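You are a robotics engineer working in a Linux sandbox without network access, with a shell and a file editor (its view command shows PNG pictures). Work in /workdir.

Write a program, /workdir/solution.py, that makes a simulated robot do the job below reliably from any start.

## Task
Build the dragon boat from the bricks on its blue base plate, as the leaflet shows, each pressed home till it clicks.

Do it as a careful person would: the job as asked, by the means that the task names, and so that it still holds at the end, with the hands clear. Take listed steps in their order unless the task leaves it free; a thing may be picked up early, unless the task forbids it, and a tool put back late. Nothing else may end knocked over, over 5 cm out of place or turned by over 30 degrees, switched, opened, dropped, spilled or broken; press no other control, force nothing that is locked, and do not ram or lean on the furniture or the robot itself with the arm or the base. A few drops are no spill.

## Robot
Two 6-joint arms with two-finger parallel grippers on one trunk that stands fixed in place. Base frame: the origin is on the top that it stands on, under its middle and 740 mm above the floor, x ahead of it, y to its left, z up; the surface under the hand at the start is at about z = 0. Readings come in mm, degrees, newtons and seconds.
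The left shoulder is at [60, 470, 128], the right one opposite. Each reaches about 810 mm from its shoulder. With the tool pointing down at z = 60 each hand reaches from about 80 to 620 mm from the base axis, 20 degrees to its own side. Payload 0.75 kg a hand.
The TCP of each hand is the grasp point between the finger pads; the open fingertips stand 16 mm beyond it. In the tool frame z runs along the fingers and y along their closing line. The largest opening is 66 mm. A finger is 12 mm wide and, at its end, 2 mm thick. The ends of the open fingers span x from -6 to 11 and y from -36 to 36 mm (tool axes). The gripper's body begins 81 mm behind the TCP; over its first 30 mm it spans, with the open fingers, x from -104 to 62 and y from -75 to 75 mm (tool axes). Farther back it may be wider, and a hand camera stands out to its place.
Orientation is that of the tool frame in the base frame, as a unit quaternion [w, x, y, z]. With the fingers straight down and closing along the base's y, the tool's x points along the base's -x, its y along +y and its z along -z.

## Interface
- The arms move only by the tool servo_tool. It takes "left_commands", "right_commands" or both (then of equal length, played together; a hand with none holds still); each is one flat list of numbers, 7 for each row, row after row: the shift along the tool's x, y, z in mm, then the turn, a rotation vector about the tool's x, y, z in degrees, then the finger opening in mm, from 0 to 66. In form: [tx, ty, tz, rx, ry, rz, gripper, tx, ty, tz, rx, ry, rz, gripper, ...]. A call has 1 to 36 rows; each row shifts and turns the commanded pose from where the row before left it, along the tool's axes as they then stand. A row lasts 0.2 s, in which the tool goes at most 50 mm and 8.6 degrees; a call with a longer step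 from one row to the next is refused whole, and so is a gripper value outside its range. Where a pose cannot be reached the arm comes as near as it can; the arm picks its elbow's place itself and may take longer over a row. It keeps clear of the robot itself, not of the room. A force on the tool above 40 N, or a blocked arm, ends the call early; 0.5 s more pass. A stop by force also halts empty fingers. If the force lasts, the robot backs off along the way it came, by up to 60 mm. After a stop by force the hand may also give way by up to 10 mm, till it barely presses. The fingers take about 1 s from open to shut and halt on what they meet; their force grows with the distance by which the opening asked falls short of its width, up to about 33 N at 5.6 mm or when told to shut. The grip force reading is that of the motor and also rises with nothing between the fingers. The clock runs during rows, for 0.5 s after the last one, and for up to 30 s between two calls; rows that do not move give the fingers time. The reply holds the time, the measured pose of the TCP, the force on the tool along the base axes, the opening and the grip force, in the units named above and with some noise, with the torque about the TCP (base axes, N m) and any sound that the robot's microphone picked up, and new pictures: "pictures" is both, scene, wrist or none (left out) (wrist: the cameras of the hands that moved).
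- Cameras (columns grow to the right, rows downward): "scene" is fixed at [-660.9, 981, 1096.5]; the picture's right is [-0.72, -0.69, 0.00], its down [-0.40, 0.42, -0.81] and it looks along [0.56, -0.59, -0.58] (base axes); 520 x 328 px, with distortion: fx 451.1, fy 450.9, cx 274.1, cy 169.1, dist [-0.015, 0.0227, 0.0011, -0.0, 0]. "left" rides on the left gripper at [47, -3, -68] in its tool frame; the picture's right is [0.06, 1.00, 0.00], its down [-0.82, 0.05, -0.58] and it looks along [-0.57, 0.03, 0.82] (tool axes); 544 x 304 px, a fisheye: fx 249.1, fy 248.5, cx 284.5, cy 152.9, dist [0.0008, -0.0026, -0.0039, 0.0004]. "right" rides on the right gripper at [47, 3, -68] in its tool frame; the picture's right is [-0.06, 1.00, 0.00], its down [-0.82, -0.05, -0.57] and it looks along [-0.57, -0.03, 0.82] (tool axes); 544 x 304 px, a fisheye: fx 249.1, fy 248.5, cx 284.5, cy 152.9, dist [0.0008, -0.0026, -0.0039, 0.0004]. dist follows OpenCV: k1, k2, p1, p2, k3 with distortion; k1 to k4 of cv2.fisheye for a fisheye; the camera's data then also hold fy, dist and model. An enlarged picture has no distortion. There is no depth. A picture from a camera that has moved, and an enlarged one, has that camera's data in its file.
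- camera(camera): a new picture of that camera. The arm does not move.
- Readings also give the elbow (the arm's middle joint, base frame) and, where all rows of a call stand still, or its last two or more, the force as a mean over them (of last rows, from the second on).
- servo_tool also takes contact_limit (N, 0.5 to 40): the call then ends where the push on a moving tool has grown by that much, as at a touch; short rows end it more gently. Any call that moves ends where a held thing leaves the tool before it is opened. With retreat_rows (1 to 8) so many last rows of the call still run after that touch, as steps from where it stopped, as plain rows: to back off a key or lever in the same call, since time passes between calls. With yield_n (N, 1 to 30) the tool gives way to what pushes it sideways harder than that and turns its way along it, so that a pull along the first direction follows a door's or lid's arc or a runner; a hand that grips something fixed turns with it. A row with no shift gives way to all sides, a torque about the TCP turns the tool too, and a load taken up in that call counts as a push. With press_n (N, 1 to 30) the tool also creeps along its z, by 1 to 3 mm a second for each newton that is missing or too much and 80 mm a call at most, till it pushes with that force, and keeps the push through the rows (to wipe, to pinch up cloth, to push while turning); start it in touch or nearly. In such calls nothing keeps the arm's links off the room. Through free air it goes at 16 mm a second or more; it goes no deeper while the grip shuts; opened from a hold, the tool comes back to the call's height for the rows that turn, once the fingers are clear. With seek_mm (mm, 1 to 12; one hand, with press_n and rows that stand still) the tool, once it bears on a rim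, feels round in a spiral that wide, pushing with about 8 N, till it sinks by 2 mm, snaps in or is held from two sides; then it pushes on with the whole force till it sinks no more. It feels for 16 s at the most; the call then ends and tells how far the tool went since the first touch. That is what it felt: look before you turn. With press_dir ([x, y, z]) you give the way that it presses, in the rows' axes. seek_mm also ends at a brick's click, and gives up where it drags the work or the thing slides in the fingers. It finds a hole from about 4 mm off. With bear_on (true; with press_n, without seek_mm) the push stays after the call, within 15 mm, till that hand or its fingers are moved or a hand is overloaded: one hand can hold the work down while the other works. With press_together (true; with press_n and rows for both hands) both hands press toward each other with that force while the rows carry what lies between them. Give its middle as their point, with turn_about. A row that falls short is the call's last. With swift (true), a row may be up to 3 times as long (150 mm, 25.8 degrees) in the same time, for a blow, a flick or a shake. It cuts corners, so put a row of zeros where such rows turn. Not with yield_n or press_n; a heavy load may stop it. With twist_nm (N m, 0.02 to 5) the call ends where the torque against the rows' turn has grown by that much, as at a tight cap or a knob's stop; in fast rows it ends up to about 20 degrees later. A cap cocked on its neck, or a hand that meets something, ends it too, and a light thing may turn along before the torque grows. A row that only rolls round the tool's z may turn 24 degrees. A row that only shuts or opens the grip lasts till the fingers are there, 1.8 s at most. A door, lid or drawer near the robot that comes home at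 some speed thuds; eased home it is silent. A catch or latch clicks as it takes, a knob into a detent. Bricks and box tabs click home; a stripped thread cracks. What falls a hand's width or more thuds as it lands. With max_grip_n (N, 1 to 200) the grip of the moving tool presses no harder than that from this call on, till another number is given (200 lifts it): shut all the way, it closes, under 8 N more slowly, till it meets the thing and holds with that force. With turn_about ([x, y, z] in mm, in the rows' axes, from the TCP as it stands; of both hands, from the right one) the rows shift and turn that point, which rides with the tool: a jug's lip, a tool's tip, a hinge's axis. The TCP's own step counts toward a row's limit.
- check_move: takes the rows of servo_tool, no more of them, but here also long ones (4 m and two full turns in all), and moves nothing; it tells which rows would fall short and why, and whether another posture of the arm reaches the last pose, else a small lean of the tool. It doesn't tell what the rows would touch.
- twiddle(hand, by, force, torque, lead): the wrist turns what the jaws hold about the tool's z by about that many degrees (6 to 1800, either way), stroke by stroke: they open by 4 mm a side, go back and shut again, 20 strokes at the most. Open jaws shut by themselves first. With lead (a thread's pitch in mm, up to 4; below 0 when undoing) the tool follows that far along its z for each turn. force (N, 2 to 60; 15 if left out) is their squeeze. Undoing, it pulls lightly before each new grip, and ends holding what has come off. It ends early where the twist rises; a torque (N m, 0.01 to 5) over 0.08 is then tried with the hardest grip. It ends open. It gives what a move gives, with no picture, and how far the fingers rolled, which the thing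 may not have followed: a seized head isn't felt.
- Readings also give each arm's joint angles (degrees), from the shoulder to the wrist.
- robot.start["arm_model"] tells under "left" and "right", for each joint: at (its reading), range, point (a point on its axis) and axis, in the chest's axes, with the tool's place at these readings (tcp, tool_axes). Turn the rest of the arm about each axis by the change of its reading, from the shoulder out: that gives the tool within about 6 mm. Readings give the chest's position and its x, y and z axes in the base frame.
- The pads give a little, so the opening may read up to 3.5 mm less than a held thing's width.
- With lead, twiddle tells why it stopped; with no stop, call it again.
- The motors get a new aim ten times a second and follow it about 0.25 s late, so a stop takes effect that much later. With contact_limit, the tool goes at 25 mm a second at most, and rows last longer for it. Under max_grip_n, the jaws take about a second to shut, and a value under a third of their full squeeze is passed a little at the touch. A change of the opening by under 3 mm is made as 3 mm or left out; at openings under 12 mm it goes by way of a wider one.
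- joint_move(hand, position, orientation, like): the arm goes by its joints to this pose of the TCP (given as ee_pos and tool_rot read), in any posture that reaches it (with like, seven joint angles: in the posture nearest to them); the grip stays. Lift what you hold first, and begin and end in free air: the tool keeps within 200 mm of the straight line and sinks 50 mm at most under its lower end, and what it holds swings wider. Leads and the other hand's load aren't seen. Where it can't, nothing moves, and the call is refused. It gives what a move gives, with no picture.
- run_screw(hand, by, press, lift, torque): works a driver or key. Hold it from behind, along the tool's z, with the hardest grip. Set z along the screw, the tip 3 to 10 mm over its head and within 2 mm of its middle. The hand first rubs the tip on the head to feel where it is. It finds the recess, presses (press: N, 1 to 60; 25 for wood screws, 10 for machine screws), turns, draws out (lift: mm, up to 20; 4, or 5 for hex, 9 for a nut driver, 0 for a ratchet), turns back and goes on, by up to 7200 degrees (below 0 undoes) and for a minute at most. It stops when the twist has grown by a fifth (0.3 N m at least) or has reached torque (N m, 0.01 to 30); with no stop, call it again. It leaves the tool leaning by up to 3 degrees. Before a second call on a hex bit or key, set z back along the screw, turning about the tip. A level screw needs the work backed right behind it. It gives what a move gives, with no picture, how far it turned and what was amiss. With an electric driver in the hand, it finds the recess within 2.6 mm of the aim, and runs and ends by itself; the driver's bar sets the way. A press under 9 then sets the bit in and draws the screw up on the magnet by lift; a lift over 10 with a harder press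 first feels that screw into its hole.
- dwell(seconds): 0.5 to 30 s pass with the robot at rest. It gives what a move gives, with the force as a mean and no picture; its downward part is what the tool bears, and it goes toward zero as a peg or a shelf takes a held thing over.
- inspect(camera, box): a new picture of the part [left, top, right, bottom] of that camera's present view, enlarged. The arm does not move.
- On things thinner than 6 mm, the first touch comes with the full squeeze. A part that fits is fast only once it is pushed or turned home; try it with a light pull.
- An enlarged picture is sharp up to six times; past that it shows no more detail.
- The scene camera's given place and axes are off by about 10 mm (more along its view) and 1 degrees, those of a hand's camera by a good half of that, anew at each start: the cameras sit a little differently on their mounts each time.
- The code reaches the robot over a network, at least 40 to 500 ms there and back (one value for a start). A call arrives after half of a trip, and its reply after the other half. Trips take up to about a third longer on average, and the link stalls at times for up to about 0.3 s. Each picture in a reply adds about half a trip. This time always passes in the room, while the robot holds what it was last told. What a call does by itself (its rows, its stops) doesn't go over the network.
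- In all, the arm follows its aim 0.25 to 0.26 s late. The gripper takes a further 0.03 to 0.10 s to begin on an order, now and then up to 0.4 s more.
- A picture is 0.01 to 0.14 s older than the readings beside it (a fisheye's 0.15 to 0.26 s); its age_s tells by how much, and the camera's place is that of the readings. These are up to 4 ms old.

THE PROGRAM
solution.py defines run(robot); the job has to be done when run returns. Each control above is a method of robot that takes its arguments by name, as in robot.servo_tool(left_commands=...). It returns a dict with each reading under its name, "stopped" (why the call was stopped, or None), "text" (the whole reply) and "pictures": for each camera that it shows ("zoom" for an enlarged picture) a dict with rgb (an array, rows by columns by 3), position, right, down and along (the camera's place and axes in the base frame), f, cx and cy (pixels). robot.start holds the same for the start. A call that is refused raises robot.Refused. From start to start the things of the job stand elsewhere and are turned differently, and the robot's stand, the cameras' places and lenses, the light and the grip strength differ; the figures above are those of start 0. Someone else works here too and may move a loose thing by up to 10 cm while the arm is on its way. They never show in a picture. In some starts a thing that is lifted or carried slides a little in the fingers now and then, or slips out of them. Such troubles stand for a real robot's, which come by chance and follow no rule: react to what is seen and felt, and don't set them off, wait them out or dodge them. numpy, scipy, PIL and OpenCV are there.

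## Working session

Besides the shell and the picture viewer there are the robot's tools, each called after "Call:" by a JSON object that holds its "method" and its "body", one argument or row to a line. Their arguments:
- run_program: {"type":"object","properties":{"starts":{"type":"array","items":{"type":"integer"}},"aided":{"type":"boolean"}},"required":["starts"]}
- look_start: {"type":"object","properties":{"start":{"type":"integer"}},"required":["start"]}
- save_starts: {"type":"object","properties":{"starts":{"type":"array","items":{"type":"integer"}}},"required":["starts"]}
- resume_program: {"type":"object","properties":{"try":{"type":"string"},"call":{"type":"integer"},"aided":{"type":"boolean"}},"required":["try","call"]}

Start 0 reads:
clock: 0.0
left_ee_pos: [343.4, 79.5, 215.0]
left_tool_rot: [-0.007, 0.004, 1.0, 0.01]
left_wrist_force: [-0.1, 1.1, 1.9]
left_ft_torque: [0.02, -0.01, 0.0]
left_gripper_width: 65.9
left_grasp_force: 0.0
left_joint angles: [54.0, 27.4, 0.0, 53.4, 0.0, 100.5, 53.6]
left_elbow: [172.1, 314.9, 366.9]
right_ee_pos: [351.0, -225.7, 216.9]
right_tool_rot: [-0.008, -0.003, 1.0, -0.007]
right_wrist_force: [-0.7, -0.3, 0.7]
right_ft_torque: [0.0, 0.03, -0.03]
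right_gripper_width: 65.9
right_grasp_force: 0.1
right_joint angles: [40.0, 4.8, 0.0, 86.3, 0.0, 90.2, 39.7]
right_elbow: [125.0, -416.0, 421.9]
chest position: [0.1, 0.1, 127.9]
chest axes: [[1.0, 0.0, 0.0], [0.0, 1.0, 0.0], [0.0, 0.0, 1.0]]
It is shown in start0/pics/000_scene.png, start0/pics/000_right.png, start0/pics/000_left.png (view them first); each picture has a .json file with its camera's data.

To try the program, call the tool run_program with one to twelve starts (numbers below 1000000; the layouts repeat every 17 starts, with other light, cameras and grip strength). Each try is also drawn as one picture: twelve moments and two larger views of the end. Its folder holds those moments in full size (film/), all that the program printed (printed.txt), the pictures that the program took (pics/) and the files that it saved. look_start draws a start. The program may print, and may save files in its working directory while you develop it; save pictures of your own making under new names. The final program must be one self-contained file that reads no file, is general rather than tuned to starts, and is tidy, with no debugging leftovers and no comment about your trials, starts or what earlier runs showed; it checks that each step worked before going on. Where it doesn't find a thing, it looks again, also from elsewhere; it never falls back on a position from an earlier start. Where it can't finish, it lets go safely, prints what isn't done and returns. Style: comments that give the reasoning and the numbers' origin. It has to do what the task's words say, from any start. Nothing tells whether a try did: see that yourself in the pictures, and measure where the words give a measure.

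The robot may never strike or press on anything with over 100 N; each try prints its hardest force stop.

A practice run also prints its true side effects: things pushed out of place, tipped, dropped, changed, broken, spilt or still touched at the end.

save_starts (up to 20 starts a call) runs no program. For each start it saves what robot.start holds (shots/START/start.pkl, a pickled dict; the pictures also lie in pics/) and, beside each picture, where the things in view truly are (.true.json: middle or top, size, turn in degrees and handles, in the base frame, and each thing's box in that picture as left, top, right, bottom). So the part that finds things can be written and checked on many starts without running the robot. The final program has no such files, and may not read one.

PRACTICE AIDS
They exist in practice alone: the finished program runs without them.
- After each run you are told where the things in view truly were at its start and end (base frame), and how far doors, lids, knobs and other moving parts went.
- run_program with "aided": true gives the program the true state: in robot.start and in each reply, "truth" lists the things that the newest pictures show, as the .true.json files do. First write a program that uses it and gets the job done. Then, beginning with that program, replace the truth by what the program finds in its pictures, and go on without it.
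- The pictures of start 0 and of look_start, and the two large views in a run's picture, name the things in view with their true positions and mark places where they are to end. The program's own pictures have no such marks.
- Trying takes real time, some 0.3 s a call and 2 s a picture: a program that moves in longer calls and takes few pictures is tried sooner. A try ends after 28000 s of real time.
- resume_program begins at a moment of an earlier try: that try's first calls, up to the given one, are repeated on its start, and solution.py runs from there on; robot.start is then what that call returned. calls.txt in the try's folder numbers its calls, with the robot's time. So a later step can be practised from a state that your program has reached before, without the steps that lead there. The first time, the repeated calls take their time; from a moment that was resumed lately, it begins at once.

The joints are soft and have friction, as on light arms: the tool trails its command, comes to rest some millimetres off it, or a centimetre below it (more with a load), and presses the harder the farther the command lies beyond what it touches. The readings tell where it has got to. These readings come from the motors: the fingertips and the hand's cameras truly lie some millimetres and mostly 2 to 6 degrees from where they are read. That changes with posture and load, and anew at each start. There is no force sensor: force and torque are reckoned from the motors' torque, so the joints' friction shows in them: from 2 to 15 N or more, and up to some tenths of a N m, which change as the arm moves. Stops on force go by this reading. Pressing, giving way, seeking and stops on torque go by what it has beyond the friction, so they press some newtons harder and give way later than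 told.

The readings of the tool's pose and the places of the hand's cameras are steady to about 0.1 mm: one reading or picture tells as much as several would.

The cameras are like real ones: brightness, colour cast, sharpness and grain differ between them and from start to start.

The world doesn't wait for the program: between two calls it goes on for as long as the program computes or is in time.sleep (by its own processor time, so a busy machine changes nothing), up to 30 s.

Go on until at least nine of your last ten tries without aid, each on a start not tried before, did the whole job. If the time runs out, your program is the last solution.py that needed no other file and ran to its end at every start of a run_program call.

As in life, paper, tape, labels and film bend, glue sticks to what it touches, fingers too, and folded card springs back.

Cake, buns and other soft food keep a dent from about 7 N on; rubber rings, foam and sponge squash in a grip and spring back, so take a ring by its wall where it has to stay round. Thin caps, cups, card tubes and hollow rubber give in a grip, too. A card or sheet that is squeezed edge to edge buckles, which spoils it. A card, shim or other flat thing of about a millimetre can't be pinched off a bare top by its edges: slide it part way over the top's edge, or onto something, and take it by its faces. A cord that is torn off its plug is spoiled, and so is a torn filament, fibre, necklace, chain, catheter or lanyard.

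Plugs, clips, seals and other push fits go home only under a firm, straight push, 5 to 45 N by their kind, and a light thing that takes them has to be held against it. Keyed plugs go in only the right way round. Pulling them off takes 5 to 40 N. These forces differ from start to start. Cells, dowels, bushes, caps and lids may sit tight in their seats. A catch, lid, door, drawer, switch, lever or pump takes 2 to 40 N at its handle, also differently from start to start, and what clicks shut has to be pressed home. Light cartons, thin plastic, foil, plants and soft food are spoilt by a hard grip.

```bash
cd /workdir; ls -laR . | head -50; cat start0/pics/*.json; nproc; free -g; python3 -c "import cv2, numpy, scipy; print(cv2.__version__, numpy.__version__, scipy.__version__)"; python3 --version
```

```text
.:
total 16
drwxr-xr-x  4 agent agent 4096 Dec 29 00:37 .
drwxr-xr-x 22 root  root  4096 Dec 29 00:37 ..
drwxr-xr-x  2 agent agent 4096 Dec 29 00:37 pics
drwxr-xr-x  3 agent agent 4096 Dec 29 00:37 start0

./pics:
total 8
drwxr-xr-x 2 agent agent 4096 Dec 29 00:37 .
drwxr-xr-x 4 agent agent 4096 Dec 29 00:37 ..

./start0:
total 12
drwxr-xr-x 3 agent agent 4096 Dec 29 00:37 .
drwxr-xr-x 4 agent agent 4096 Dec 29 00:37 ..
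drwxr-xr-x 2 agent agent 4096 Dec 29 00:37 pics

./start0/pics:
total 776
drwxr-xr-x 2 agent agent   4096 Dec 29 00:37 .
drwxr-xr-x 3 agent agent   4096 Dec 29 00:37 ..
-rw-r--r-- 1 agent agent    271 Jan  1  1970 000_left.json
-rw-r--r-- 1 agent agent 244483 Jan  1  1970 000_left.png
-rw-r--r-- 1 agent agent    274 Jan  1  1970 000_right.json
-rw-r--r-- 1 agent agent 241592 Jan  1  1970 000_right.png
-rw-r--r-- 1 agent agent    272 Jan  1  1970 000_scene.json
-rw-r--r-- 1 agent agent 283699 Jan  1  1970 000_scene.png
{"position": [297.4, 75.7, 283.7], "right": [-0.0529, 0.9984, 0.0202], "down": [0.8236, 0.0321, 0.5661], "along": [0.5646, 0.0466, -0.8241], "f": 249.1, "cx": 284.5, "cy": 152.9, "fy": 248.5, "dist": [0.0008, -0.0026, -0.0039, 0.0004], "model": "fisheye", "age_s": 0.195}{"position": [305.8, -222.3, 286.2], "right": [0.0555, 0.9984, -0.0142], "down": [0.8251, -0.0379, 0.5638], "along": [0.5623, -0.043, -0.8258], "f": 249.1, "cx": 284.5, "cy": 152.9, "fy": 248.5, "dist": [0.0008, -0.0026, -0.0039, 0.0004], "model": "fisheye", "age_s": 0.206}{"position": [-660.9, 981.0, 1096.5], "right": [-0.7214, -0.6925, 0.0], "down": [-0.4023, 0.4191, -0.814], "along": [0.5637, -0.5872, -0.5809], "f": 451.1, "cx": 274.1, "cy": 169.1, "fy": 450.9, "dist": [-0.015, 0.0227, 0.0011, -0.0, 0], "model": "radial", "age_s": 0.067}2
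               total        used        free      shared  buff/cache   available
Mem:               3           0           3           0           0           3
Swap:              0           0           0
4.12.0 2.3.5 1.16.1
Python 3.13.15
```

View /workdir/start0/pics/000_scene.png

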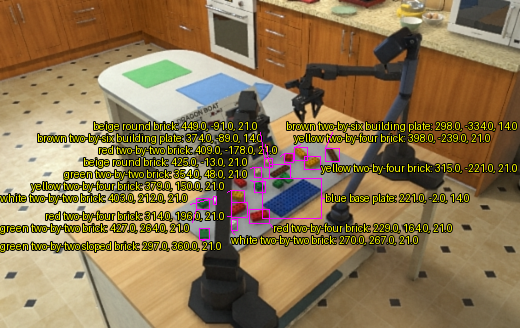

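View /workdir/start0/pics/000_right.png

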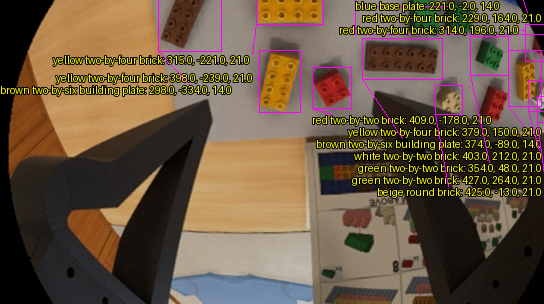

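View /workdir/start0/pics/000_left.png

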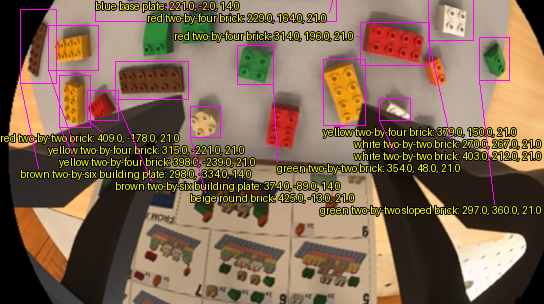

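Call:
{"method": "save_starts", "body": {
  "starts": [0,1,2,3,4,5,6,7,8,9,10,11,12,13,14,15,16]
}}

```text
shots/0: start.pkl, pics/000_scene.true.json, pics/000_right.true.json, pics/000_left.true.json
shots/1: start.pkl, pics/000_scene.true.json, pics/000_right.true.json, pics/000_left.true.json
shots/2: start.pkl, pics/000_scene.true.json, pics/000_right.true.json, pics/000_left.true.json
shots/3: start.pkl, pics/000_scene.true.json, pics/000_right.true.json, pics/000_left.true.json
shots/4: start.pkl, pics/000_scene.true.json, pics/000_right.true.json, pics/000_left.true.json
shots/5: start.pkl, pics/000_scene.true.json, pics/000_right.true.json, pics/000_left.true.json
shots/6: start.pkl, pics/000_scene.true.json, pics/000_right.true.json, pics/000_left.true.json
shots/7: start.pkl, pics/000_scene.true.json, pics/000_right.true.json, pics/000_left.true.json
shots/8: start.pkl, pics/000_scene.true.json, pics/000_right.true.json, pics/000_left.true.json
shots/9: start.pkl, pics/000_scene.true.json, pics/000_right.true.json, pics/000_left.true.json
shots/10: start.pkl, pics/000_scene.true.json, pics/000_right.true.json, pics/000_left.true.json
shots/11: start.pkl, pics/000_scene.true.json, pics/000_right.true.json, pics/000_left.true.json
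shots/12: start.pkl, pics/000_scene.true.json, pics/000_right.true.json, pics/000_left.true.json
shots/13: start.pkl, pics/000_scene.true.json, pics/000_right.true.json, pics/000_left.true.json
shots/14: start.pkl, pics/000_scene.true.json, pics/000_right.true.json, pics/000_left.true.json
shots/15: start.pkl, pics/000_scene.true.json, pics/000_right.true.json, pics/000_left.true.json
shots/16: start.pkl, pics/000_scene.true.json, pics/000_right.true.json, pics/000_left.true.json
```

```bash
cd /workdir; ls -R shots/0; cat shots/0/pics/000_scene.true.json; echo; python3 -c "
import pickle
s=pickle.load(open('shots/0/start.pkl','rb'))
for k,v in s.items():
    if k=='pictures':
        for c,p in v.items(): print(c,{a:(b.shape if hasattr(b,'shape') else b) for a,b in p.items()})
    else: print(k,':',v)
"
```

```text
shots/0:
pics
start.pkl

shots/0/pics:
000_left.json
000_left.png
000_left.true.json
000_right.json
000_right.png
000_right.true.json
000_scene.json
000_scene.png
000_scene.true.json
{"time_s": 0.0, "things": [{"name": "blue base plate", "centre": [221.0, -2.0, 14.0], "size": [224.0, 96.0, 11.0], "yaw": 90.0, "tilt": 0, "foot_top_z": [9.0, 20.0], "box": [262, 178, 321, 218]}, {"name": "red two-by-four brick", "centre": [314.0, 196.0, 21.0], "size": [64.0, 32.0, 23.0], "yaw": 88.0, "tilt": 0, "foot_top_z": [9.0, 32.0], "box": [231, 202, 247, 217]}, {"name": "red two-by-two brick", "centre": [409.0, -178.0, 21.0], "size": [32.0, 32.0, 23.0], "yaw": 28.0, "tilt": 0, "foot_top_z": [9.0, 32.0], "box": [284, 153, 293, 162]}, {"name": "red two-by-four brick", "centre": [229.0, 164.0, 21.0], "size": [64.0, 32.0, 23.0], "yaw": 67.0, "tilt": 0, "foot_top_z": [9.0, 32.0], "box": [249, 209, 269, 223]}, {"name": "yellow two-by-four brick", "centre": [315.0, -221.0, 21.0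], "size": [64.0, 32.0, 23.0], "yaw": 87.0, "tilt": 0, "foot_top_z": [9.0, 32.0], "box": [304, 156, 320, 169]}, {"name": "yellow two-by-four brick", "centre": [379.0, 150.0, 21.0], "size": [64.0, 32.0, 23.0], "yaw": -154.0, "tilt": 0, "foot_top_z": [9.0, 32.0], "box": [231, 190, 244, 202]}, {"name": "yellow two-by-four brick", "centre": [398.0, -239.0, 21.0], "size": [64.0, 32.0, 23.0], "yaw": 162.0, "tilt": 0, "foot_top_z": [9.0, 32.0], "box": [294, 147, 307, 160]}, {"name": "brown two-by-six building plate", "centre": [298.0, -334.0, 14.0], "size": [96.0, 32.0, 11.0], "yaw": 147.0, "tilt": 0, "foot_top_z": [9.0, 20.0], "box": [325, 148, 339, 161]}, {"name": "brown two-by-six building plate", "centre": [374.0, -89.0, 14.0], "size": [96.0, 32.0, 11.0], "yaw": 90.0, "tilt": 0, "foot_top_z": [9.0, 20.0], "box": [269, 164, 290, 178]}, {"name": "white two-by-two brick", "centre": [270.0, 267.0, 21.0], "size": [32.0, 32.0, 23.0], "yaw": -86.0, "tilt": 0, "foot_top_z": [9.0, 32.0], "box": [231, 219, 237, 230]}, {"name": "white two-by-two brick", "centre": [403.0, 212.0, 21.0], "size": [32.0, 32.0, 23.0], "yaw": 68.0, "tilt": 0, "foot_top_z": [9.0, 32.0], "box": [213, 196, 216, 204]}, {"name": "green two-by-two brick", "centre": [354.0, 48.0, 21.0], "size": [32.0, 32.0, 23.0], "yaw": 168.0, "tilt": 0, "foot_top_z": [9.0, 32.0], "box": [254, 181, 265, 192]}, {"name": "green two-by-two brick", "centre": [427.0, 264.0, 21.0], "size": [32.0, 32.0, 23.0], "yaw": 2.0, "tilt": 0, "foot_top_z": [9.0, 32.0], "box": [196, 198, 209, 209]}, {"name": "beige round brick", "centre": [425.0, -13.0, 21.0], "size": [32.0, 32.0, 23.0], "yaw": -70.0, "tilt": 0, "foot_top_z": [9.0, 32.0], "box": [254, 167, 261, 177]}, {"name": "beige round brick", "centre": [449.0, -91.0, 21.0], "size": [32.0, 32.0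, 23.0], "yaw": 129.0, "tilt": 0, "foot_top_z": [9.0, 32.0], "box": [264, 158, 272, 167]}, {"name": "green two-by-two sloped brick", "centre": [297.0, 360.0, 21.0], "size": [32.0, 32.0, 23.0], "yaw": 138.0, "tilt": 0, "foot_top_z": [9.0, 32.0], "box": [199, 228, 209, 239]}]}
stopped : None
text : clock: 0.0
left_ee_pos: [343.4, 79.5, 215.0]
left_tool_rot: [-0.007, 0.004, 1.0, 0.01]
left_wrist_force: [-0.1, 1.1, 1.9]
left_ft_torque: [0.02, -0.01, 0.0]
left_gripper_width: 65.9
left_grasp_force: 0.0
left_joint angles: [54.0, 27.4, 0.0, 53.4, 0.0, 100.5, 53.6]
left_elbow: [172.1, 314.9, 366.9]
right_ee_pos: [351.0, -225.7, 216.9]
right_tool_rot: [-0.008, -0.003, 1.0, -0.007]
right_wrist_force: [-0.7, -0.3, 0.7]
right_ft_torque: [0.0, 0.03, -0.03]
right_gripper_width: 65.9
right_grasp_force: 0.1
right_joint angles: [40.0, 4.8, 0.0, 86.3, 0.0, 90.2, 39.7]
right_elbow: [125.0, -416.0, 421.9]
chest position: [0.1, 0.1, 127.9]
chest axes: [[1.0, 0.0, 0.0], [0.0, 1.0, 0.0], [0.0, 0.0, 1.0]]
clock : 0.0
left_ee_pos : [343.4, 79.5, 215.0]
left_tool_rot : [-0.007, 0.004, 1.0, 0.01]
left_wrist_force : [-0.1, 1.1, 1.9]
left_ft_torque : [0.02, -0.01, 0.0]
left_gripper_width : 65.9
left_grasp_force : 0.0
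left_joint angles : [54.0, 27.4, 0.0, 53.4, 0.0, 100.5, 53.6]
left_elbow : [172.1, 314.9, 366.9]
right_ee_pos : [351.0, -225.7, 216.9]
right_tool_rot : [-0.008, -0.003, 1.0, -0.007]
right_wrist_force : [-0.7, -0.3, 0.7]
right_ft_torque : [0.0, 0.03, -0.03]
right_gripper_width : 65.9
right_grasp_force : 0.1
right_joint angles : [40.0, 4.8, 0.0, 86.3, 0.0, 90.2, 39.7]
right_elbow : [125.0, -416.0, 421.9]
chest position : [0.1, 0.1, 127.9]
chest axes : [[1.0, 0.0, 0.0], [0.0, 1.0, 0.0], [0.0, 0.0, 1.0]]
scene {'position': (3,), 'right': (3,), 'down': (3,), 'along': (3,), 'f': 451.1, 'cx': 274.1, 'cy': 169.1, 'fy': 450.9, 'dist': (5,), 'model': 'radial', 'age_s': 0.067, 'rgb': (328, 520, 3)}
right {'position': (3,), 'right': (3,), 'down': (3,), 'along': (3,), 'f': 249.1, 'cx': 284.5, 'cy': 152.9, 'fy': 248.5, 'dist': (4,), 'model': 'fisheye', 'age_s': 0.206, 'rgb': (304, 544, 3)}
left {'position': (3,), 'right': (3,), 'down': (3,), 'along': (3,), 'f': 249.1, 'cx': 284.5, 'cy': 152.9, 'fy': 248.5, 'dist': (4,), 'model': 'fisheye', 'age_s': 0.195, 'rgb': (304, 544, 3)}
arm_model : {'left': {'at': [54.03, 27.41, 0.0, 53.45, 0.01, 100.51, 53.63], 'range': [[-175.0, 175.0], [-104.0, 70.0], [0.0, 0.0], [2.0, 178.0], [-175.0, 175.0], [-105.0, 126.0], [-175.0, 175.0]], 'point': [[60.0, 470.0, -48.0], [60.0, 470.0, 0.0], [60.0, 470.0, 0.0], [172.1, 315.4, 239.0], [288.1, 155.6, 270.7], [346.1, 75.7, 286.6], [344.6, 77.7, 181.9]], 'axis': [[0.0, 0.0, -1.0], [0.8094, 0.5873, 0.0], [0.0, 0.0, 0.0], [0.8094, 0.5873, 0.0], [-0.5798, 0.7991, -0.159], [0.8094, 0.5873, -0.0002], [0.0141, -0.0191, 0.9997]], 'slides': [False, False, False, False, False, False, False], 'tcp': [343.4, 79.5, 87.0], 'tool_axes': [[-0.9999, 0.0061, 0.0134], [0.0064, 0.9998, 0.019], [-0.0133, 0.0191, -0.9997]]}, 'right':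 {'at': [40.02, 4.78, 0.0, 86.27, 0.02, 90.19, 39.7], 'range': [[-175.0, 175.0], [-104.0, 70.0], [0.0, 0.0], [2.0, 178.0], [-175.0, 175.0], [-105.0, 126.0], [-175.0, 175.0]], 'point': [[60.0, -470.0, -48.0], [60.0, -470.0, 0.0], [60.0, -470.0, 0.0], [124.6, -415.8, 294.0], [277.7, -287.2, 290.4], [354.3, -222.9, 288.6], [352.6, -224.3, 183.8]], 'axis': [[0.0, 0.0, 1.0], [-0.643, 0.7659, 0.0], [0.0, 0.0, 0.0], [-0.643, 0.7659, 0.0], [0.7657, 0.6429, -0.0183], [-0.643, 0.7659, 0.0003], [-0.0167, -0.0137, -0.9998]], 'slides': [False, False, False, False, False, False, False], 'tcp': [351.0, -225.6, 88.9], 'tool_axes': [[-0.9999, -0.0046, 0.016], [-0.0048, 0.9999, -0.0136], [-0.0159, -0.0137, -0.9998]]}}
```

```bash
cd /workdir; mkdir -p tmp; python3 -c "
import cv2, numpy as np
for name in ['scene','left','right']:
    ims=[cv2.imread(f'shots/{i}/pics/000_{name}.png') for i in range(12)]
    rows=[np.hstack(ims[r*3:r*3+3]) for r in range(4)]
    cv2.imwrite(f'tmp/m_{name}.png',np.vstack(rows))
"
python3 -c "
import json
for i in range(17):
    seen={}
    for c in ['scene','left','right']:
        for t in json.load(open(f'shots/{i}/pics/000_{c}.true.json'))['things']:
            seen[(t['name'],tuple(t['centre']))]=t
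    print('---',i,len(seen))
    for k,t in sorted(seen.items()): print('  ',t['name'],t['centre'],t['size'],t['yaw'],t['tilt'],t['foot_top_z'], {a:b for a,b in t.items() if a not in ('name','centre','size','yaw','tilt','foot_top_z','box')} or '')
" | head -150
```

```text
--- 0 16
   beige round brick [425.0, -13.0, 21.0] [32.0, 32.0, 23.0] -70.0 0 [9.0, 32.0] 
   beige round brick [449.0, -91.0, 21.0] [32.0, 32.0, 23.0] 129.0 0 [9.0, 32.0] 
   blue base plate [221.0, -2.0, 14.0] [224.0, 96.0, 11.0] 90.0 0 [9.0, 20.0] 
   brown two-by-six building plate [298.0, -334.0, 14.0] [96.0, 32.0, 11.0] 147.0 0 [9.0, 20.0] 
   brown two-by-six building plate [374.0, -89.0, 14.0] [96.0, 32.0, 11.0] 90.0 0 [9.0, 20.0] 
   green two-by-two brick [354.0, 48.0, 21.0] [32.0, 32.0, 23.0] 168.0 0 [9.0, 32.0] 
   green two-by-two brick [427.0, 264.0, 21.0] [32.0, 32.0, 23.0] 2.0 0 [9.0, 32.0] 
   green two-by-two sloped brick [297.0, 360.0, 21.0] [32.0, 32.0, 23.0] 138.0 0 [9.0, 32.0] 
   red two-by-four brick [229.0, 164.0, 21.0] [64.0, 32.0, 23.0] 67.0 0 [9.0, 32.0] 
   red two-by-four brick [314.0, 196.0, 21.0] [64.0, 32.0, 23.0] 88.0 0 [9.0, 32.0] 
   red two-by-two brick [409.0, -178.0, 21.0] [32.0, 32.0, 23.0] 28.0 0 [9.0, 32.0] 
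   white two-by-two brick [270.0, 267.0, 21.0] [32.0, 32.0, 23.0] -86.0 0 [9.0, 32.0] 
   white two-by-two brick [403.0, 212.0, 21.0] [32.0, 32.0, 23.0] 68.0 0 [9.0, 32.0] 
   yellow two-by-four brick [315.0, -221.0, 21.0] [64.0, 32.0, 23.0] 87.0 0 [9.0, 32.0] 
   yellow two-by-four brick [379.0, 150.0, 21.0] [64.0, 32.0, 23.0] -154.0 0 [9.0, 32.0] 
   yellow two-by-four brick [398.0, -239.0, 21.0] [64.0, 32.0, 23.0] 162.0 0 [9.0, 32.0] 
--- 1 16
   beige round brick [371.0, 151.0, 21.0] [32.0, 32.0, 23.0] 91.0 0 [9.0, 32.0] 
   beige round brick [442.0, 79.0, 21.0] [32.0, 32.0, 23.0] -155.0 0 [9.0, 32.0] 
   blue base plate [157.0, 25.0, 14.0] [224.0, 96.0, 11.0] 103.0 7 [0.0, 27.0] 
   brown two-by-six building plate [150.0, -214.0, 11.0] [96.0, 32.0, 11.0] -80.0 15 [0.0, 23.0] 
   brown two-by-six building plate [451.0, -30.0, 14.0] [96.0, 32.0, 11.0] 87.0 0 [9.0, 20.0] 
   green two-by-two brick [307.0, 322.0, 21.0] [32.0, 32.0, 23.0] 5.0 0 [9.0, 32.0] 
   green two-by-two brick [434.0, 181.0, 21.0] [32.0, 32.0, 23.0] 99.0 0 [9.0, 32.0] 
   green two-by-two sloped brick [356.0, 320.0, 21.0] [32.0, 32.0, 23.0] -83.0 0 [9.0, 32.0] 
   red two-by-four brick [190.0, 346.0, 21.0] [64.0, 32.0, 23.0] -156.0 0 [9.0, 32.0] 
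   red two-by-four brick [288.0, 222.0, 21.0] [64.0, 32.0, 23.0] 110.0 0 [9.0, 32.0] 
   red two-by-two brick [394.0, -89.0, 21.0] [32.0, 32.0, 23.0] -158.0 0 [9.0, 32.0] 
   white two-by-two brick [147.0, 205.0, 17.0] [32.0, 32.0, 23.0] -143.0 15 [0.0, 34.0] 
   white two-by-two brick [348.0, 209.0, 21.0] [32.0, 32.0, 23.0] -50.0 0 [9.0, 32.0] 
   yellow two-by-four brick [209.0, -153.0, 21.0] [64.0, 32.0, 23.0] -96.0 0 [9.0, 32.0] 
   yellow two-by-four brick [317.0, -162.0, 21.0] [64.0, 32.0, 23.0] -87.0 0 [9.0, 32.0] 
   yellow two-by-four brick [371.0, 76.0, 21.0] [64.0, 32.0, 23.0] -91.0 0 [9.0, 32.0] 
--- 2 16
   beige round brick [371.0, 151.0, 21.0] [32.0, 32.0, 23.0] 91.0 0 [9.0, 32.0] 
   beige round brick [423.0, 145.0, 21.0] [32.0, 32.0, 23.0] -33.0 0 [9.0, 32.0] 
   blue base plate [221.0, -2.0, 14.0] [224.0, 96.0, 11.0] 90.0 0 [9.0, 20.0] 
   brown two-by-six building plate [169.0, -202.0, 14.0] [96.0, 32.0, 11.0] 43.0 0 [9.0, 20.0] 
   brown two-by-six building plate [424.0, -45.0, 14.0] [96.0, 32.0, 11.0] 180.0 0 [9.0, 20.0] 
   green two-by-two brick [170.0, 218.0, 21.0] [32.0, 32.0, 23.0] -164.0 0 [9.0, 32.0] 
   green two-by-two brick [424.0, 75.0, 21.0] [32.0, 32.0, 23.0] 103.0 0 [9.0, 32.0] 
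   green two-by-two sloped brick [165.0, 279.0, 21.0] [32.0, 32.0, 23.0] 67.0 0 [9.0, 32.0] 
   red two-by-four brick [314.0, 196.0, 21.0] [64.0, 32.0, 23.0] 88.0 0 [9.0, 32.0] 
   red two-by-four brick [349.0, 338.0, 21.0] [64.0, 32.0, 23.0] -10.0 0 [9.0, 32.0] 
   red two-by-two brick [455.0, -130.0, 21.0] [32.0, 32.0, 23.0] 70.0 0 [9.0, 32.0] 
   white two-by-two brick [355.0, 267.0, 21.0] [32.0, 32.0, 23.0] -89.0 0 [9.0, 32.0] 
   white two-by-two brick [460.0, 12.0, 21.0] [32.0, 32.0, 23.0] -165.0 0 [9.0, 32.0] 
   yellow two-by-four brick [266.0, -308.0, 21.0] [64.0, 32.0, 23.0] 2.0 0 [9.0, 32.0] 
   yellow two-by-four brick [315.0, -221.0, 21.0] [64.0, 32.0, 23.0] 87.0 0 [9.0, 32.0] 
   yellow two-by-four brick [383.0, -115.0, 21.0] [64.0, 32.0, 23.0] -80.0 0 [9.0, 32.0] 
--- 3 16
   beige round brick [346.0, -8.0, 21.0] [32.0, 32.0, 23.0] 24.0 0 [9.0, 32.0] 
   beige round brick [405.0, 131.0, 21.0] [32.0, 32.0, 23.0] -73.0 0 [9.0, 32.0] 
   blue base plate [205.0, -5.0, 14.0] [224.0, 96.0, 11.0] 91.0 0 [9.0, 20.0] 
   brown two-by-six building plate [175.0, -300.0, 14.0] [96.0, 32.0, 11.0] 109.0 0 [9.0, 20.0] 
   brown two-by-six building plate [359.0, -90.0, 14.0] [96.0, 32.0, 11.0] 91.0 0 [9.0, 20.0] 
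   green two-by-two brick [299.0, 43.0, 21.0] [32.0, 32.0, 23.0] 92.0 0 [9.0, 32.0] 
   green two-by-two brick [391.0, 262.0, 21.0] [32.0, 32.0, 23.0] 105.0 0 [9.0, 32.0] 
   green two-by-two sloped brick [238.0, 229.0, 21.0] [32.0, 32.0, 23.0] 161.0 0 [9.0, 32.0] 
   red two-by-four brick [299.0, 362.0, 21.0] [64.0, 32.0, 23.0] -35.0 0 [9.0, 32.0] 
   red two-by-four brick [391.0, 193.0, 21.0] [64.0, 32.0, 23.0] -4.0 0 [9.0, 32.0] 
   red two-by-two brick [335.0, -214.0, 21.0] [32.0, 32.0, 23.0] 170.0 0 [9.0, 32.0] 
   white two-by-two brick [182.0, 156.0, 21.0] [32.0, 32.0, 23.0] 39.0 0 [9.0, 32.0] 
   white two-by-two brick [419.0, 78.0, 21.0] [32.0, 32.0, 23.0] 91.0 0 [9.0, 32.0] 
   yellow two-by-four brick [207.0, -174.0, 21.0] [64.0, 32.0, 23.0] -78.0 0 [9.0, 32.0] 
   yellow two-by-four brick [353.0, 76.0, 21.0] [64.0, 32.0, 23.0] -90.0 0 [9.0, 32.0] 
   yellow two-by-four brick [425.0, -146.0, 21.0] [64.0, 32.0, 23.0] 33.0 0 [9.0, 32.0] 
--- 4 16
   beige round brick [305.0, -163.0, 21.0] [32.0, 32.0, 23.0] 154.0 0 [9.0, 32.0] 
   beige round brick [452.0, -122.0, 21.0] [32.0, 32.0, 23.0] -87.0 0 [9.0, 32.0] 
   blue base plate [154.0, -22.0, 13.0] [224.0, 96.0, 11.0] -101.0 7 [0.0, 27.0] 
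   brown two-by-six building plate [187.0, -349.0, 14.0] [96.0, 32.0, 11.0] 11.0 0 [9.0, 20.0] 
   brown two-by-six building plate [374.0, -139.0, 14.0] [96.0, 32.0, 11.0] 90.0 0 [9.0, 20.0] 
   green two-by-two brick [222.0, 237.0, 21.0] [32.0, 32.0, 23.0] -51.0 0 [9.0, 32.0] 
   green two-by-two brick [354.0, 51.0, 21.0] [32.0, 32.0, 23.0] -88.0 0 [9.0, 32.0] 
   green two-by-two sloped brick [430.0, 209.0, 21.0] [32.0, 32.0, 23.0] 27.0 0 [9.0, 32.0] 
   red two-by-four brick [227.0, 141.0, 21.0] [64.0, 32.0, 23.0] -12.0 0 [9.0, 32.0] 
   red two-by-four brick [314.0, 146.0, 21.0] [64.0, 32.0, 23.0] 89.0 0 [9.0, 32.0] 
   red two-by-two brick [312.0, -89.0, 21.0] [32.0, 32.0, 23.0] -134.0 0 [9.0, 32.0] 
   white two-by-two brick [345.0, 303.0, 21.0] [32.0, 32.0, 23.0] 155.0 0 [9.0, 32.0] 
   white two-by-two brick [392.0, -58.0, 21.0] [32.0, 32.0, 23.0] 95.0 0 [9.0, 32.0] 
   yellow two-by-four brick [303.0, -350.0, 21.0] [64.0, 32.0, 23.0] -149.0 0 [9.0, 32.0] 
   yellow two-by-four brick [315.0, -271.0, 21.0] [64.0, 32.0, 23.0] 87.0 0 [9.0, 32.0] 
   yellow two-by-four brick [448.0, -193.0, 21.0] [64.0, 32.0, 23.0] 104.0 0 [9.0, 32.0] 
--- 5 16
   beige round brick [418.0, -1.0, 21.0] [32.0, 32.0, 23.0] -74.0 0 [9.0, 32.0] 
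   beige round brick [445.0, 195.0, 21.0] [32.0, 32.0, 23.0] -133.0 0 [9.0, 32.0] 
   blue base plate [211.0, 8.0, 14.0] [224.0, 96.0, 11.0] 89.0 0 [9.0, 20.0] 
   brown two-by-six building plate [193.0, -204.0, 14.0] [96.0, 32.0, 11.0] -25.0 0 [9.0, 20.0] 
   brown two-by-six building plate [426.0, -89.0, 14.0] [96.0, 32.0, 11.0] 52.0 0 [9.0, 20.0] 
   green two-by-two brick [342.0, 34.0, 21.0] [32.0, 32.0, 23.0] -87.0 0 [9.0, 32.0] 
   green two-by-two brick [357.0, 285.0, 21.0] [32.0, 32.0, 23.0] -15.0 0 [9.0, 32.0] 
   green two-by-two sloped brick [447.0, 315.0, 21.0] [32.0, 32.0, 23.0] -100.0 0 [9.0, 32.0] 
   red two-by-four brick [203.0, 184.0, 21.0] [64.0, 32.0, 23.0] -90.0 0 [9.0, 32.0] 
   red two-by-four brick [297.0, 224.0, 21.0] [64.0, 32.0, 23.0] -162.0 0 [9.0, 32.0] 
   red two-by-two brick [298.0, -118.0, 21.0] [32.0, 32.0, 23.0] 60.0 0 [9.0, 32.0] 
   white two-by-two brick [268.0, 324.0, 21.0] [32.0, 32.0, 23.0] 62.0 0 [9.0, 32.0] 
   white two-by-two brick [421.0, 136.0, 21.0] [32.0, 32.0, 23.0] -177.0 0 [9.0, 32.0] 
   yellow two-by-four brick [299.0, -214.0, 21.0] [64.0, 32.0, 23.0] 85.0 0 [9.0, 32.0] 
   yellow two-by-four brick [309.0, -58.0, 21.0] [64.0, 32.0, 23.0] 163.0 0 [9.0, 32.0] 
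   yellow two-by-four brick [362.0, -263.0, 21.0] [64.0, 32.0, 23.0] -88.0 0 [9.0, 32.0] 
--- 6 16
   beige round brick [371.0, 151.0, 21.0] [32.0, 32.0, 23.0] 91.0 0 [9.0, 32.0] 
   beige round brick [450.0, 171.0, 21.0] [32.0, 32.0, 23.0] 92.0 0 [9.0, 32.0] 
   blue base plate [194.0, 34.0, 14.0] [224.0, 96.0, 11.0] 87.0 0 [9.0, 20.0] 
   brown two-by-six building plate [170.0, -153.0, 14.0] [96.0, 32.0, 11.0] 51.0 0 [9.0, 20.0] 
   brown two-by-six building plate [374.0, -89.0, 14.0] [96.0, 32.0, 11.0] 90.0 0 [9.0, 20.0] 
   green two-by-two brick [214.0, 324.0, 21.0] [32.0, 32.0, 23.0] -137.0 0 [9.0, 32.0] 
   green two-by-two brick [426.0, 62.0, 21.0] [32.0, 32.0, 23.0] 138.0 0 [9.0, 32.0] 
   green two-by-two sloped brick [431.0, 226.0, 21.0] [32.0, 32.0, 23.0] -163.0 0 [9.0, 32.0] 
   red two-by-four brick [257.0, 195.0, 21.0] [64.0, 32.0, 23.0] -88.0 0 [9.0, 32.0] 
   red two-by-four brick [314.0, 196.0, 21.0] [64.0, 32.0, 23.0] 88.0 0 [9.0, 32.0] 
   red two-by-two brick [311.0, -151.0, 21.0] [32.0, 32.0, 23.0] 92.0 0 [9.0, 32.0] 
   white two-by-two brick [327.0, 367.0, 21.0] [32.0, 32.0, 23.0] -16.0 0 [9.0, 32.0] 
   white two-by-two brick [374.0, 212.0, 21.0] [32.0, 32.0, 23.0] 89.0 0 [9.0, 32.0] 
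   yellow two-by-four brick [295.0, -288.0, 21.0] [64.0, 32.0, 23.0] -80.0 0 [9.0, 32.0] 
   yellow two-by-four brick [423.0, -194.0, 21.0] [64.0, 32.0, 23.0] 148.0 0 [9.0, 32.0] 
   yellow two-by-four brick [436.0, -18.0, 21.0] [64.0, 32.0, 23.0] -61.0 0 [9.0, 32.0] 
--- 7 16
   beige round brick [371.0, 151.0, 21.0] [32.0, 32.0, 23.0] 91.0 0 [9.0, 32.0] 
   beige round brick [442.0, -9.0, 21.0] [32.0, 32.0, 23.0] 92.0 0 [9.0, 32.0] 
   blue base plate [221.0, -2.0, 14.0] [224.0, 96.0, 11.0] 90.0 0 [9.0, 20.0] 
   brown two-by-six building plate [179.0, -205.0, 14.0] [96.0, 32.0, 11.0] 126.0 0 [9.0, 20.0] 
   brown two-by-six building plate [374.0, -89.0, 14.0] [96.0, 32.0, 11.0] 90.0 0 [9.0, 20.0] 
   green two-by-two brick [197.0, 240.0, 21.0] [32.0, 32.0, 23.0] 2.0 0 [9.0, 32.0] 
   green two-by-two brick [459.0, 132.0, 21.0] [32.0, 32.0, 23.0] 78.0 0 [9.0, 32.0] 
   green two-by-two sloped brick [374.0, 347.0, 21.0] [32.0, 32.0, 23.0] -138.0 0 [9.0, 32.0] 
   red two-by-four brick [157.0, 183.0, 20.0] [64.0, 32.0, 23.0] 174.0 15 [0.0, 39.0] 
   red two-by-four brick [314.0, 196.0, 21.0] [64.0, 32.0, 23.0] 88.0 0 [9.0, 32.0] 
   red two-by-two brick [310.0, -222.0, 21.0] [32.0, 32.0, 23.0] 41.0 0 [9.0, 32.0] 
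   white two-by-two brick [248.0, 206.0, 21.0] [32.0, 32.0, 23.0] 30.0 0 [9.0, 32.0] 
   white two-by-two brick [441.0, 185.0, 21.0] [32.0, 32.0, 23.0] 72.0 0 [9.0, 32.0] 
   yellow two-by-four brick [317.0, -303.0, 21.0] [64.0, 32.0, 23.0] 129.0 0 [9.0, 32.0] 
   yellow two-by-four brick [347.0, 47.0, 21.0] [64.0, 32.0, 23.0] -13.0 0 [9.0, 32.0] 
   yellow two-by-four brick [386.0, -182.0, 21.0] [64.0, 32.0, 23.0] 35.0 0 [9.0, 32.0] 
--- 8 16
   beige round brick [366.0, 21.0, 21.0] [32.0, 32.0, 23.0] 91.0 0 [9.0, 32.0] 
   beige round brick [440.0, 135.0, 21.0] [32.0, 32.0, 23.0] -55.0 0 [9.0, 32.0] 
   blue base plate [186.0, 27.0, 14.0] [224.0, 96.0, 11.0] 117.0 0 [9.0, 20.0] 
   brown two-by-six building plate [190.0, -140.0, 14.0] [96.0, 32.0, 11.0] -15.0 0 [9.0, 20.0] 
   brown two-by-six building plate [367.0, -71.0, 14.0] [96.0, 32.0, 11.0] 90.0 0 [9.0, 20.0] 
   green two-by-two brick [240.0, 317.0, 21.0] [32.0, 32.0, 23.0] 170.0 0 [9.0, 32.0] 
   green two-by-two brick [318.0, -21.0, 21.0] [32.0, 32.0, 23.0] 4.0 0 [9.0, 32.0] 
   green two-by-two sloped brick [326.0, 347.0, 21.0] [32.0, 32.0, 23.0] -160.0 0 [9.0, 32.0] 
   red two-by-four brick [222.0, 185.0, 21.0] [64.0, 32.0, 23.0] 7.0 0 [9.0, 32.0] 
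   red two-by-four brick [371.0, 151.0, 21.0] [64.0, 32.0, 23.0] 92.0 0 [9.0, 32.0] 
   red two-by-two brick [338.0, -150.0, 21.0] [32.0, 32.0, 23.0] -79.0 0 [9.0, 32.0] 
   white two-by-two brick [179.0, 354.0, 21.0] [32.0, 32.0, 23.0] -168.0 0 [9.0, 32.0] 
   white two-by-two brick [361.0, 74.0, 21.0] [32.0, 32.0, 23.0] -170.0 0 [9.0, 32.0] Exception ignored on flushing sys.stdout:
BrokenPipeError: [Errno 32] Broken pipe
```

View /workdir/tmp/m_scene.png

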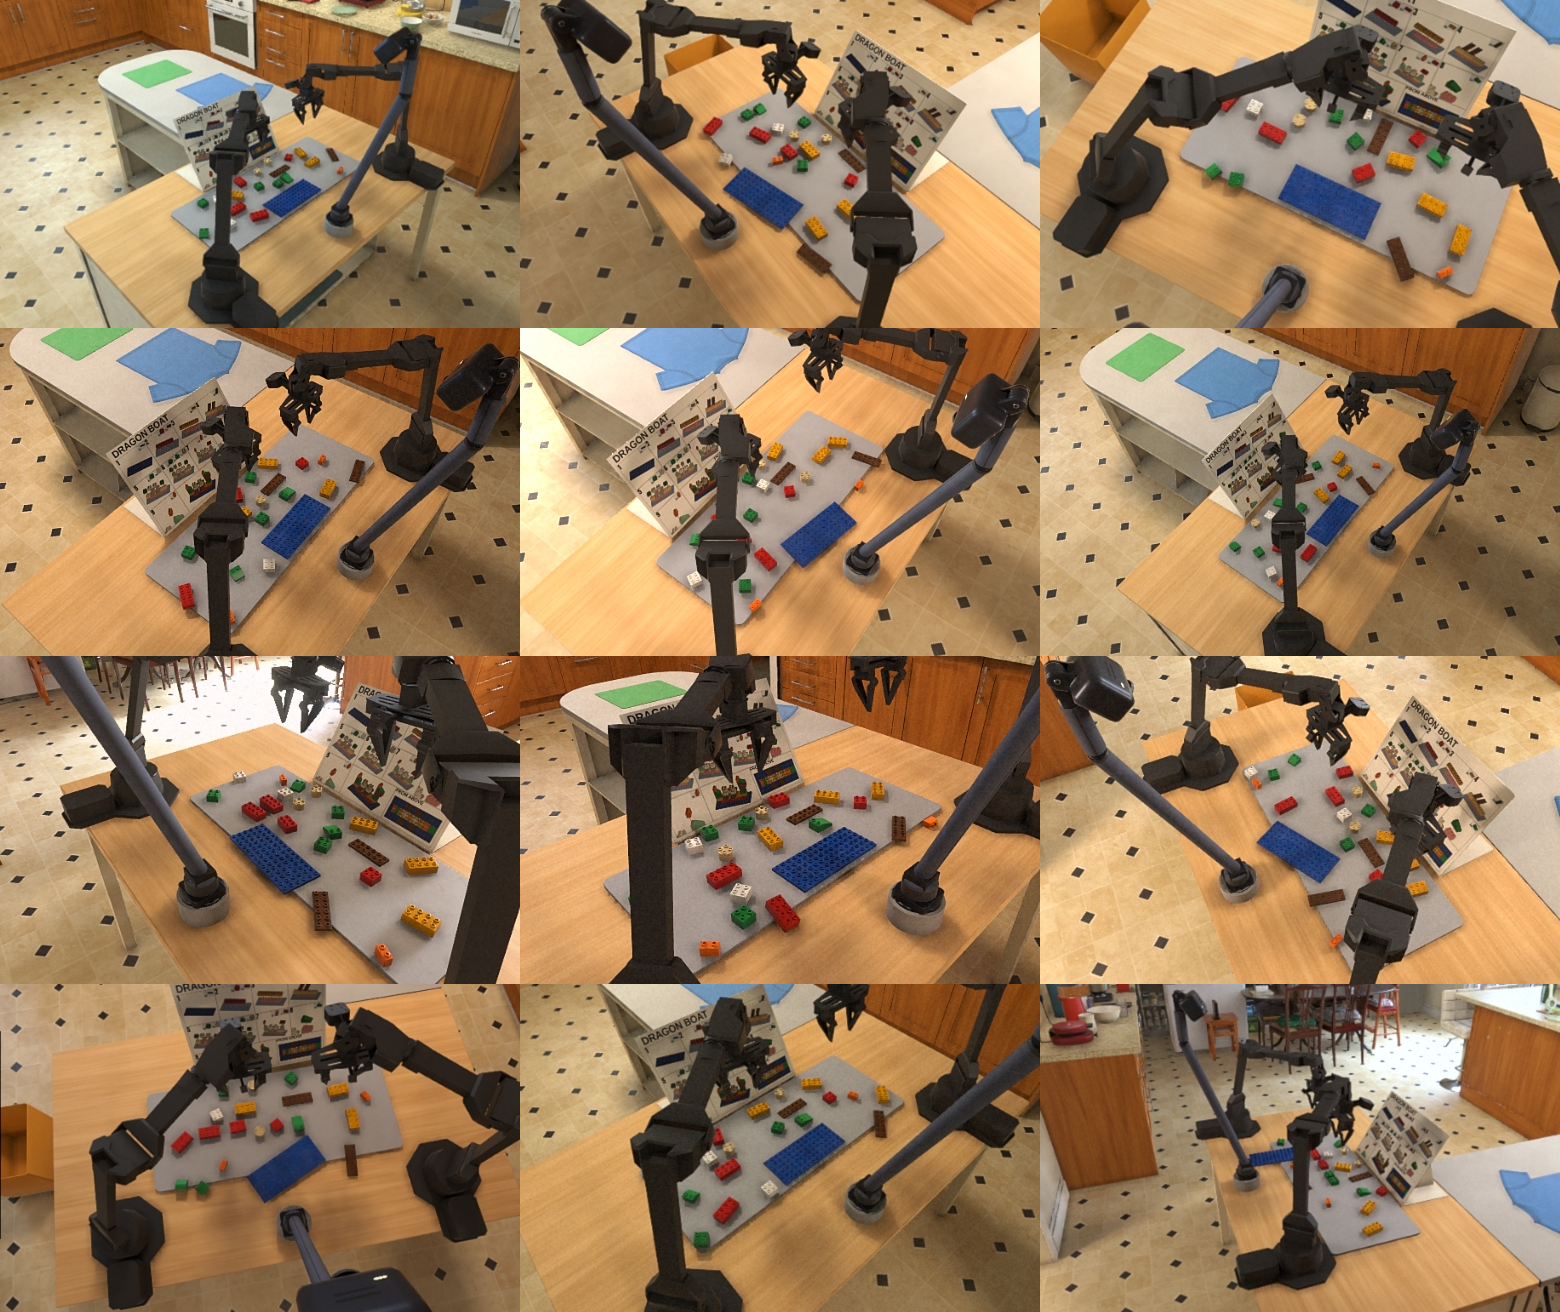

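View /workdir/tmp/m_left.png

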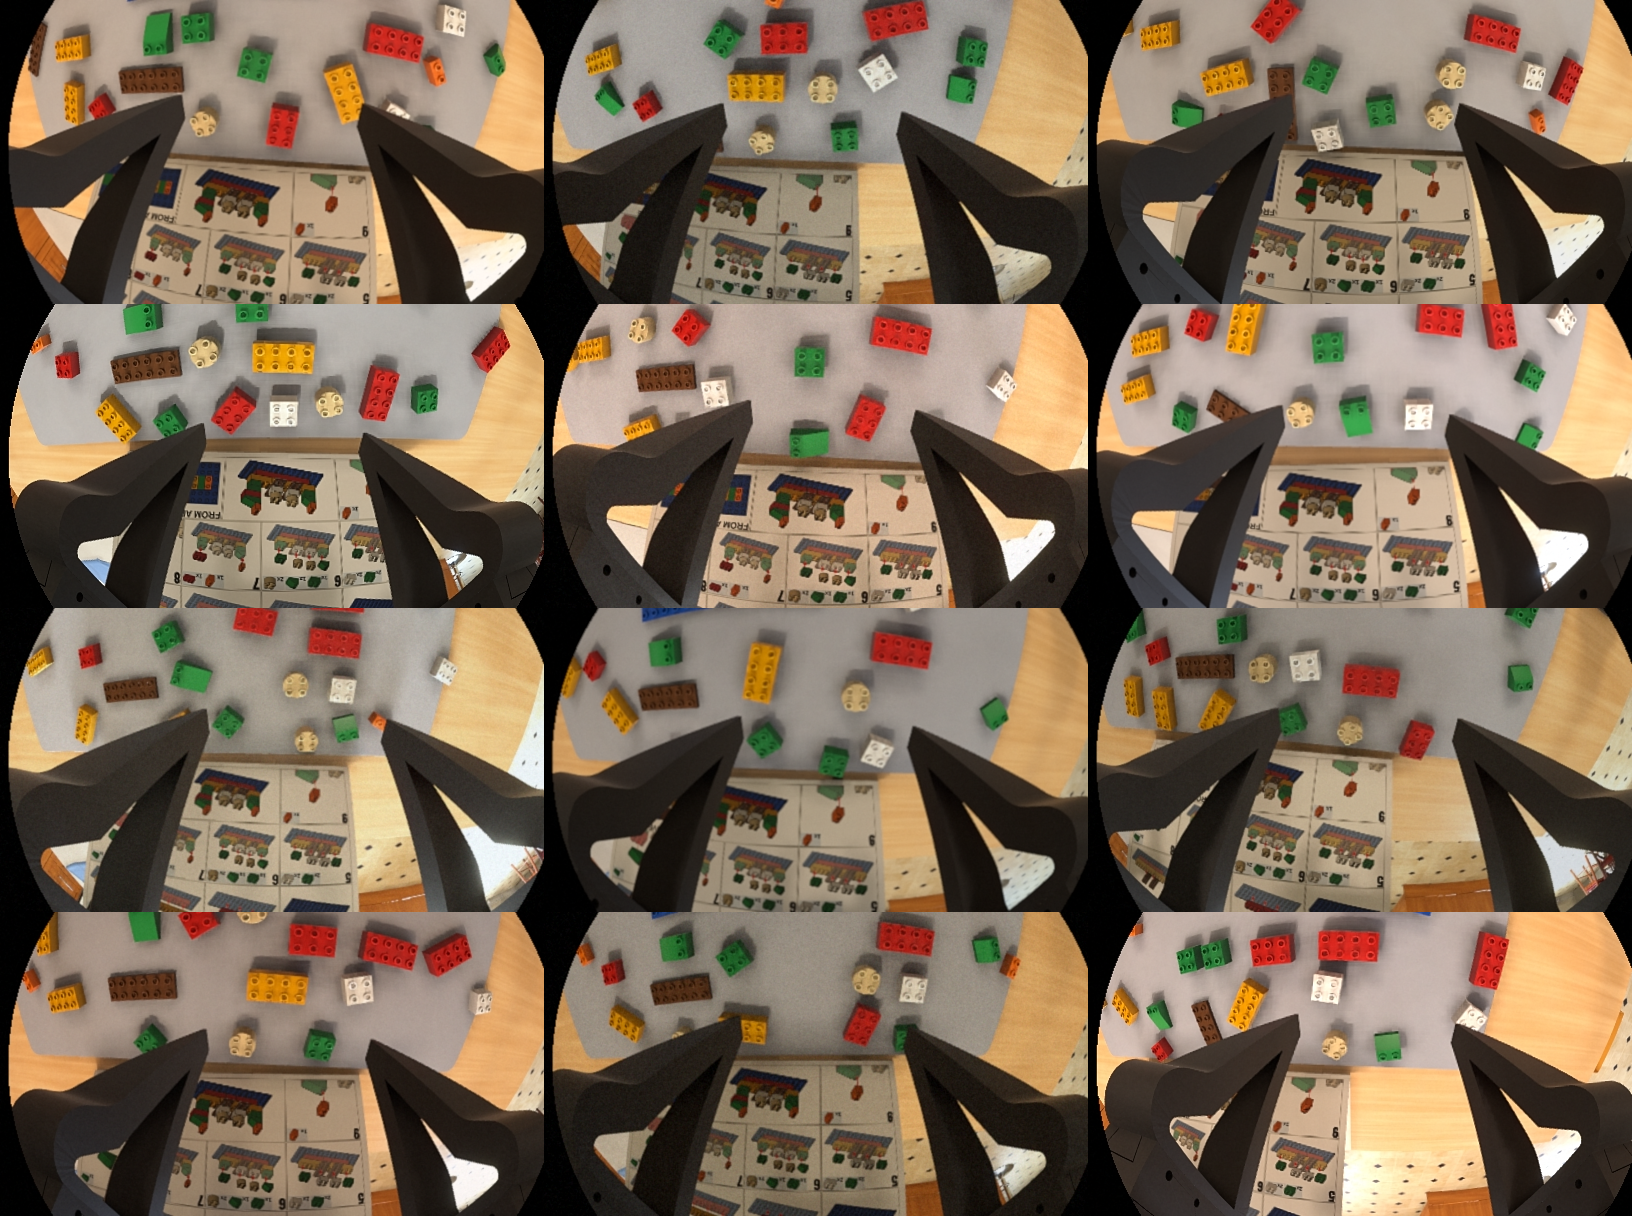

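```bash
cd /workdir; python3 -c "
import pickle, numpy as np
np.set_printoptions(precision=2,suppress=True)
for i in range(17):
    s=pickle.load(open(f'shots/{i}/start.pkl','rb'))
    p=s['scene']; l=s['left']; r=s['right']
    print(i,p['position'],p['along'],p['f'],p['rgb'].shape,'| L',s['left_ee_pos'],l['f'],l['cx'],l['cy'],l['rgb'].shape,'| R',s['right_ee_pos'],r['f'],r['cx'],r['cy'], s['chest position'], s['arm_model']['left']['point'][1])
"
cat > solution.py <<'EOF'
import numpy as np, cv2
from scipy.spatial.transform import Rotation as Rot
def pose(r,h):
    q=r[h+'_tool_rot']; return np.array(r[h+'_ee_pos']), Rot.from_quat([q[1],q[2],q[3],q[0]])
def rows_to(p0,R0,p1,R1,g,step=40,ang=7):
    rv=(R0.inv()*R1).as_rotvec(degrees=True)
    n=int(max(1,np.ceil(np.linalg.norm(p1-p0)/step),np.ceil(np.linalg.norm(rv)/ang)))
    out=[];R=R0
    for i in range(n):
        d=R.inv().apply((p1-p0)/n); out+= list(d)+list(rv/n)+[g]; R=R*Rot.from_rotvec(rv/n,degrees=True)
    return [float(x) for x in out]
DOWN=Rot.from_matrix([[-1,0,0],[0,1,0],[0,0,-1]])
def run(robot):
    r=robot.start
    print(r.keys())
    def go(h,p,R,g=66,**k):
        nonlocal r
        p0,R0=pose(r,h)
        r=robot.servo_tool(**{h+'_commands':rows_to(p0,R0,np.array(p,float),R,g)},**k)
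        print(r['text'])
    go('right',[300,-400,250],DOWN)
    go('left',[300,400,250],DOWN)
    r2=robot.camera(camera='scene')
    print(r2.keys(), r2['text'])
    go('left',[330,20,200],Rot.from_euler('y',-35,degrees=True)*DOWN,pictures='wrist')
    for b in [[130,0,430,170],[130,130,430,300]]:
        z=robot.inspect(camera='left',box=b)
        print(z['text'], {k:(v if k!='rgb' else v.shape) for k,v in z['pictures']['zoom'].items()} if 'pictures' in z else z.keys())
EOF
```

```text
Traceback (most recent call last):
  File "<string>", line 6, in <module>
    p=s['scene']; l=s['left']; r=s['right']
      ~^^^^^^^^^
KeyError: 'scene'
```

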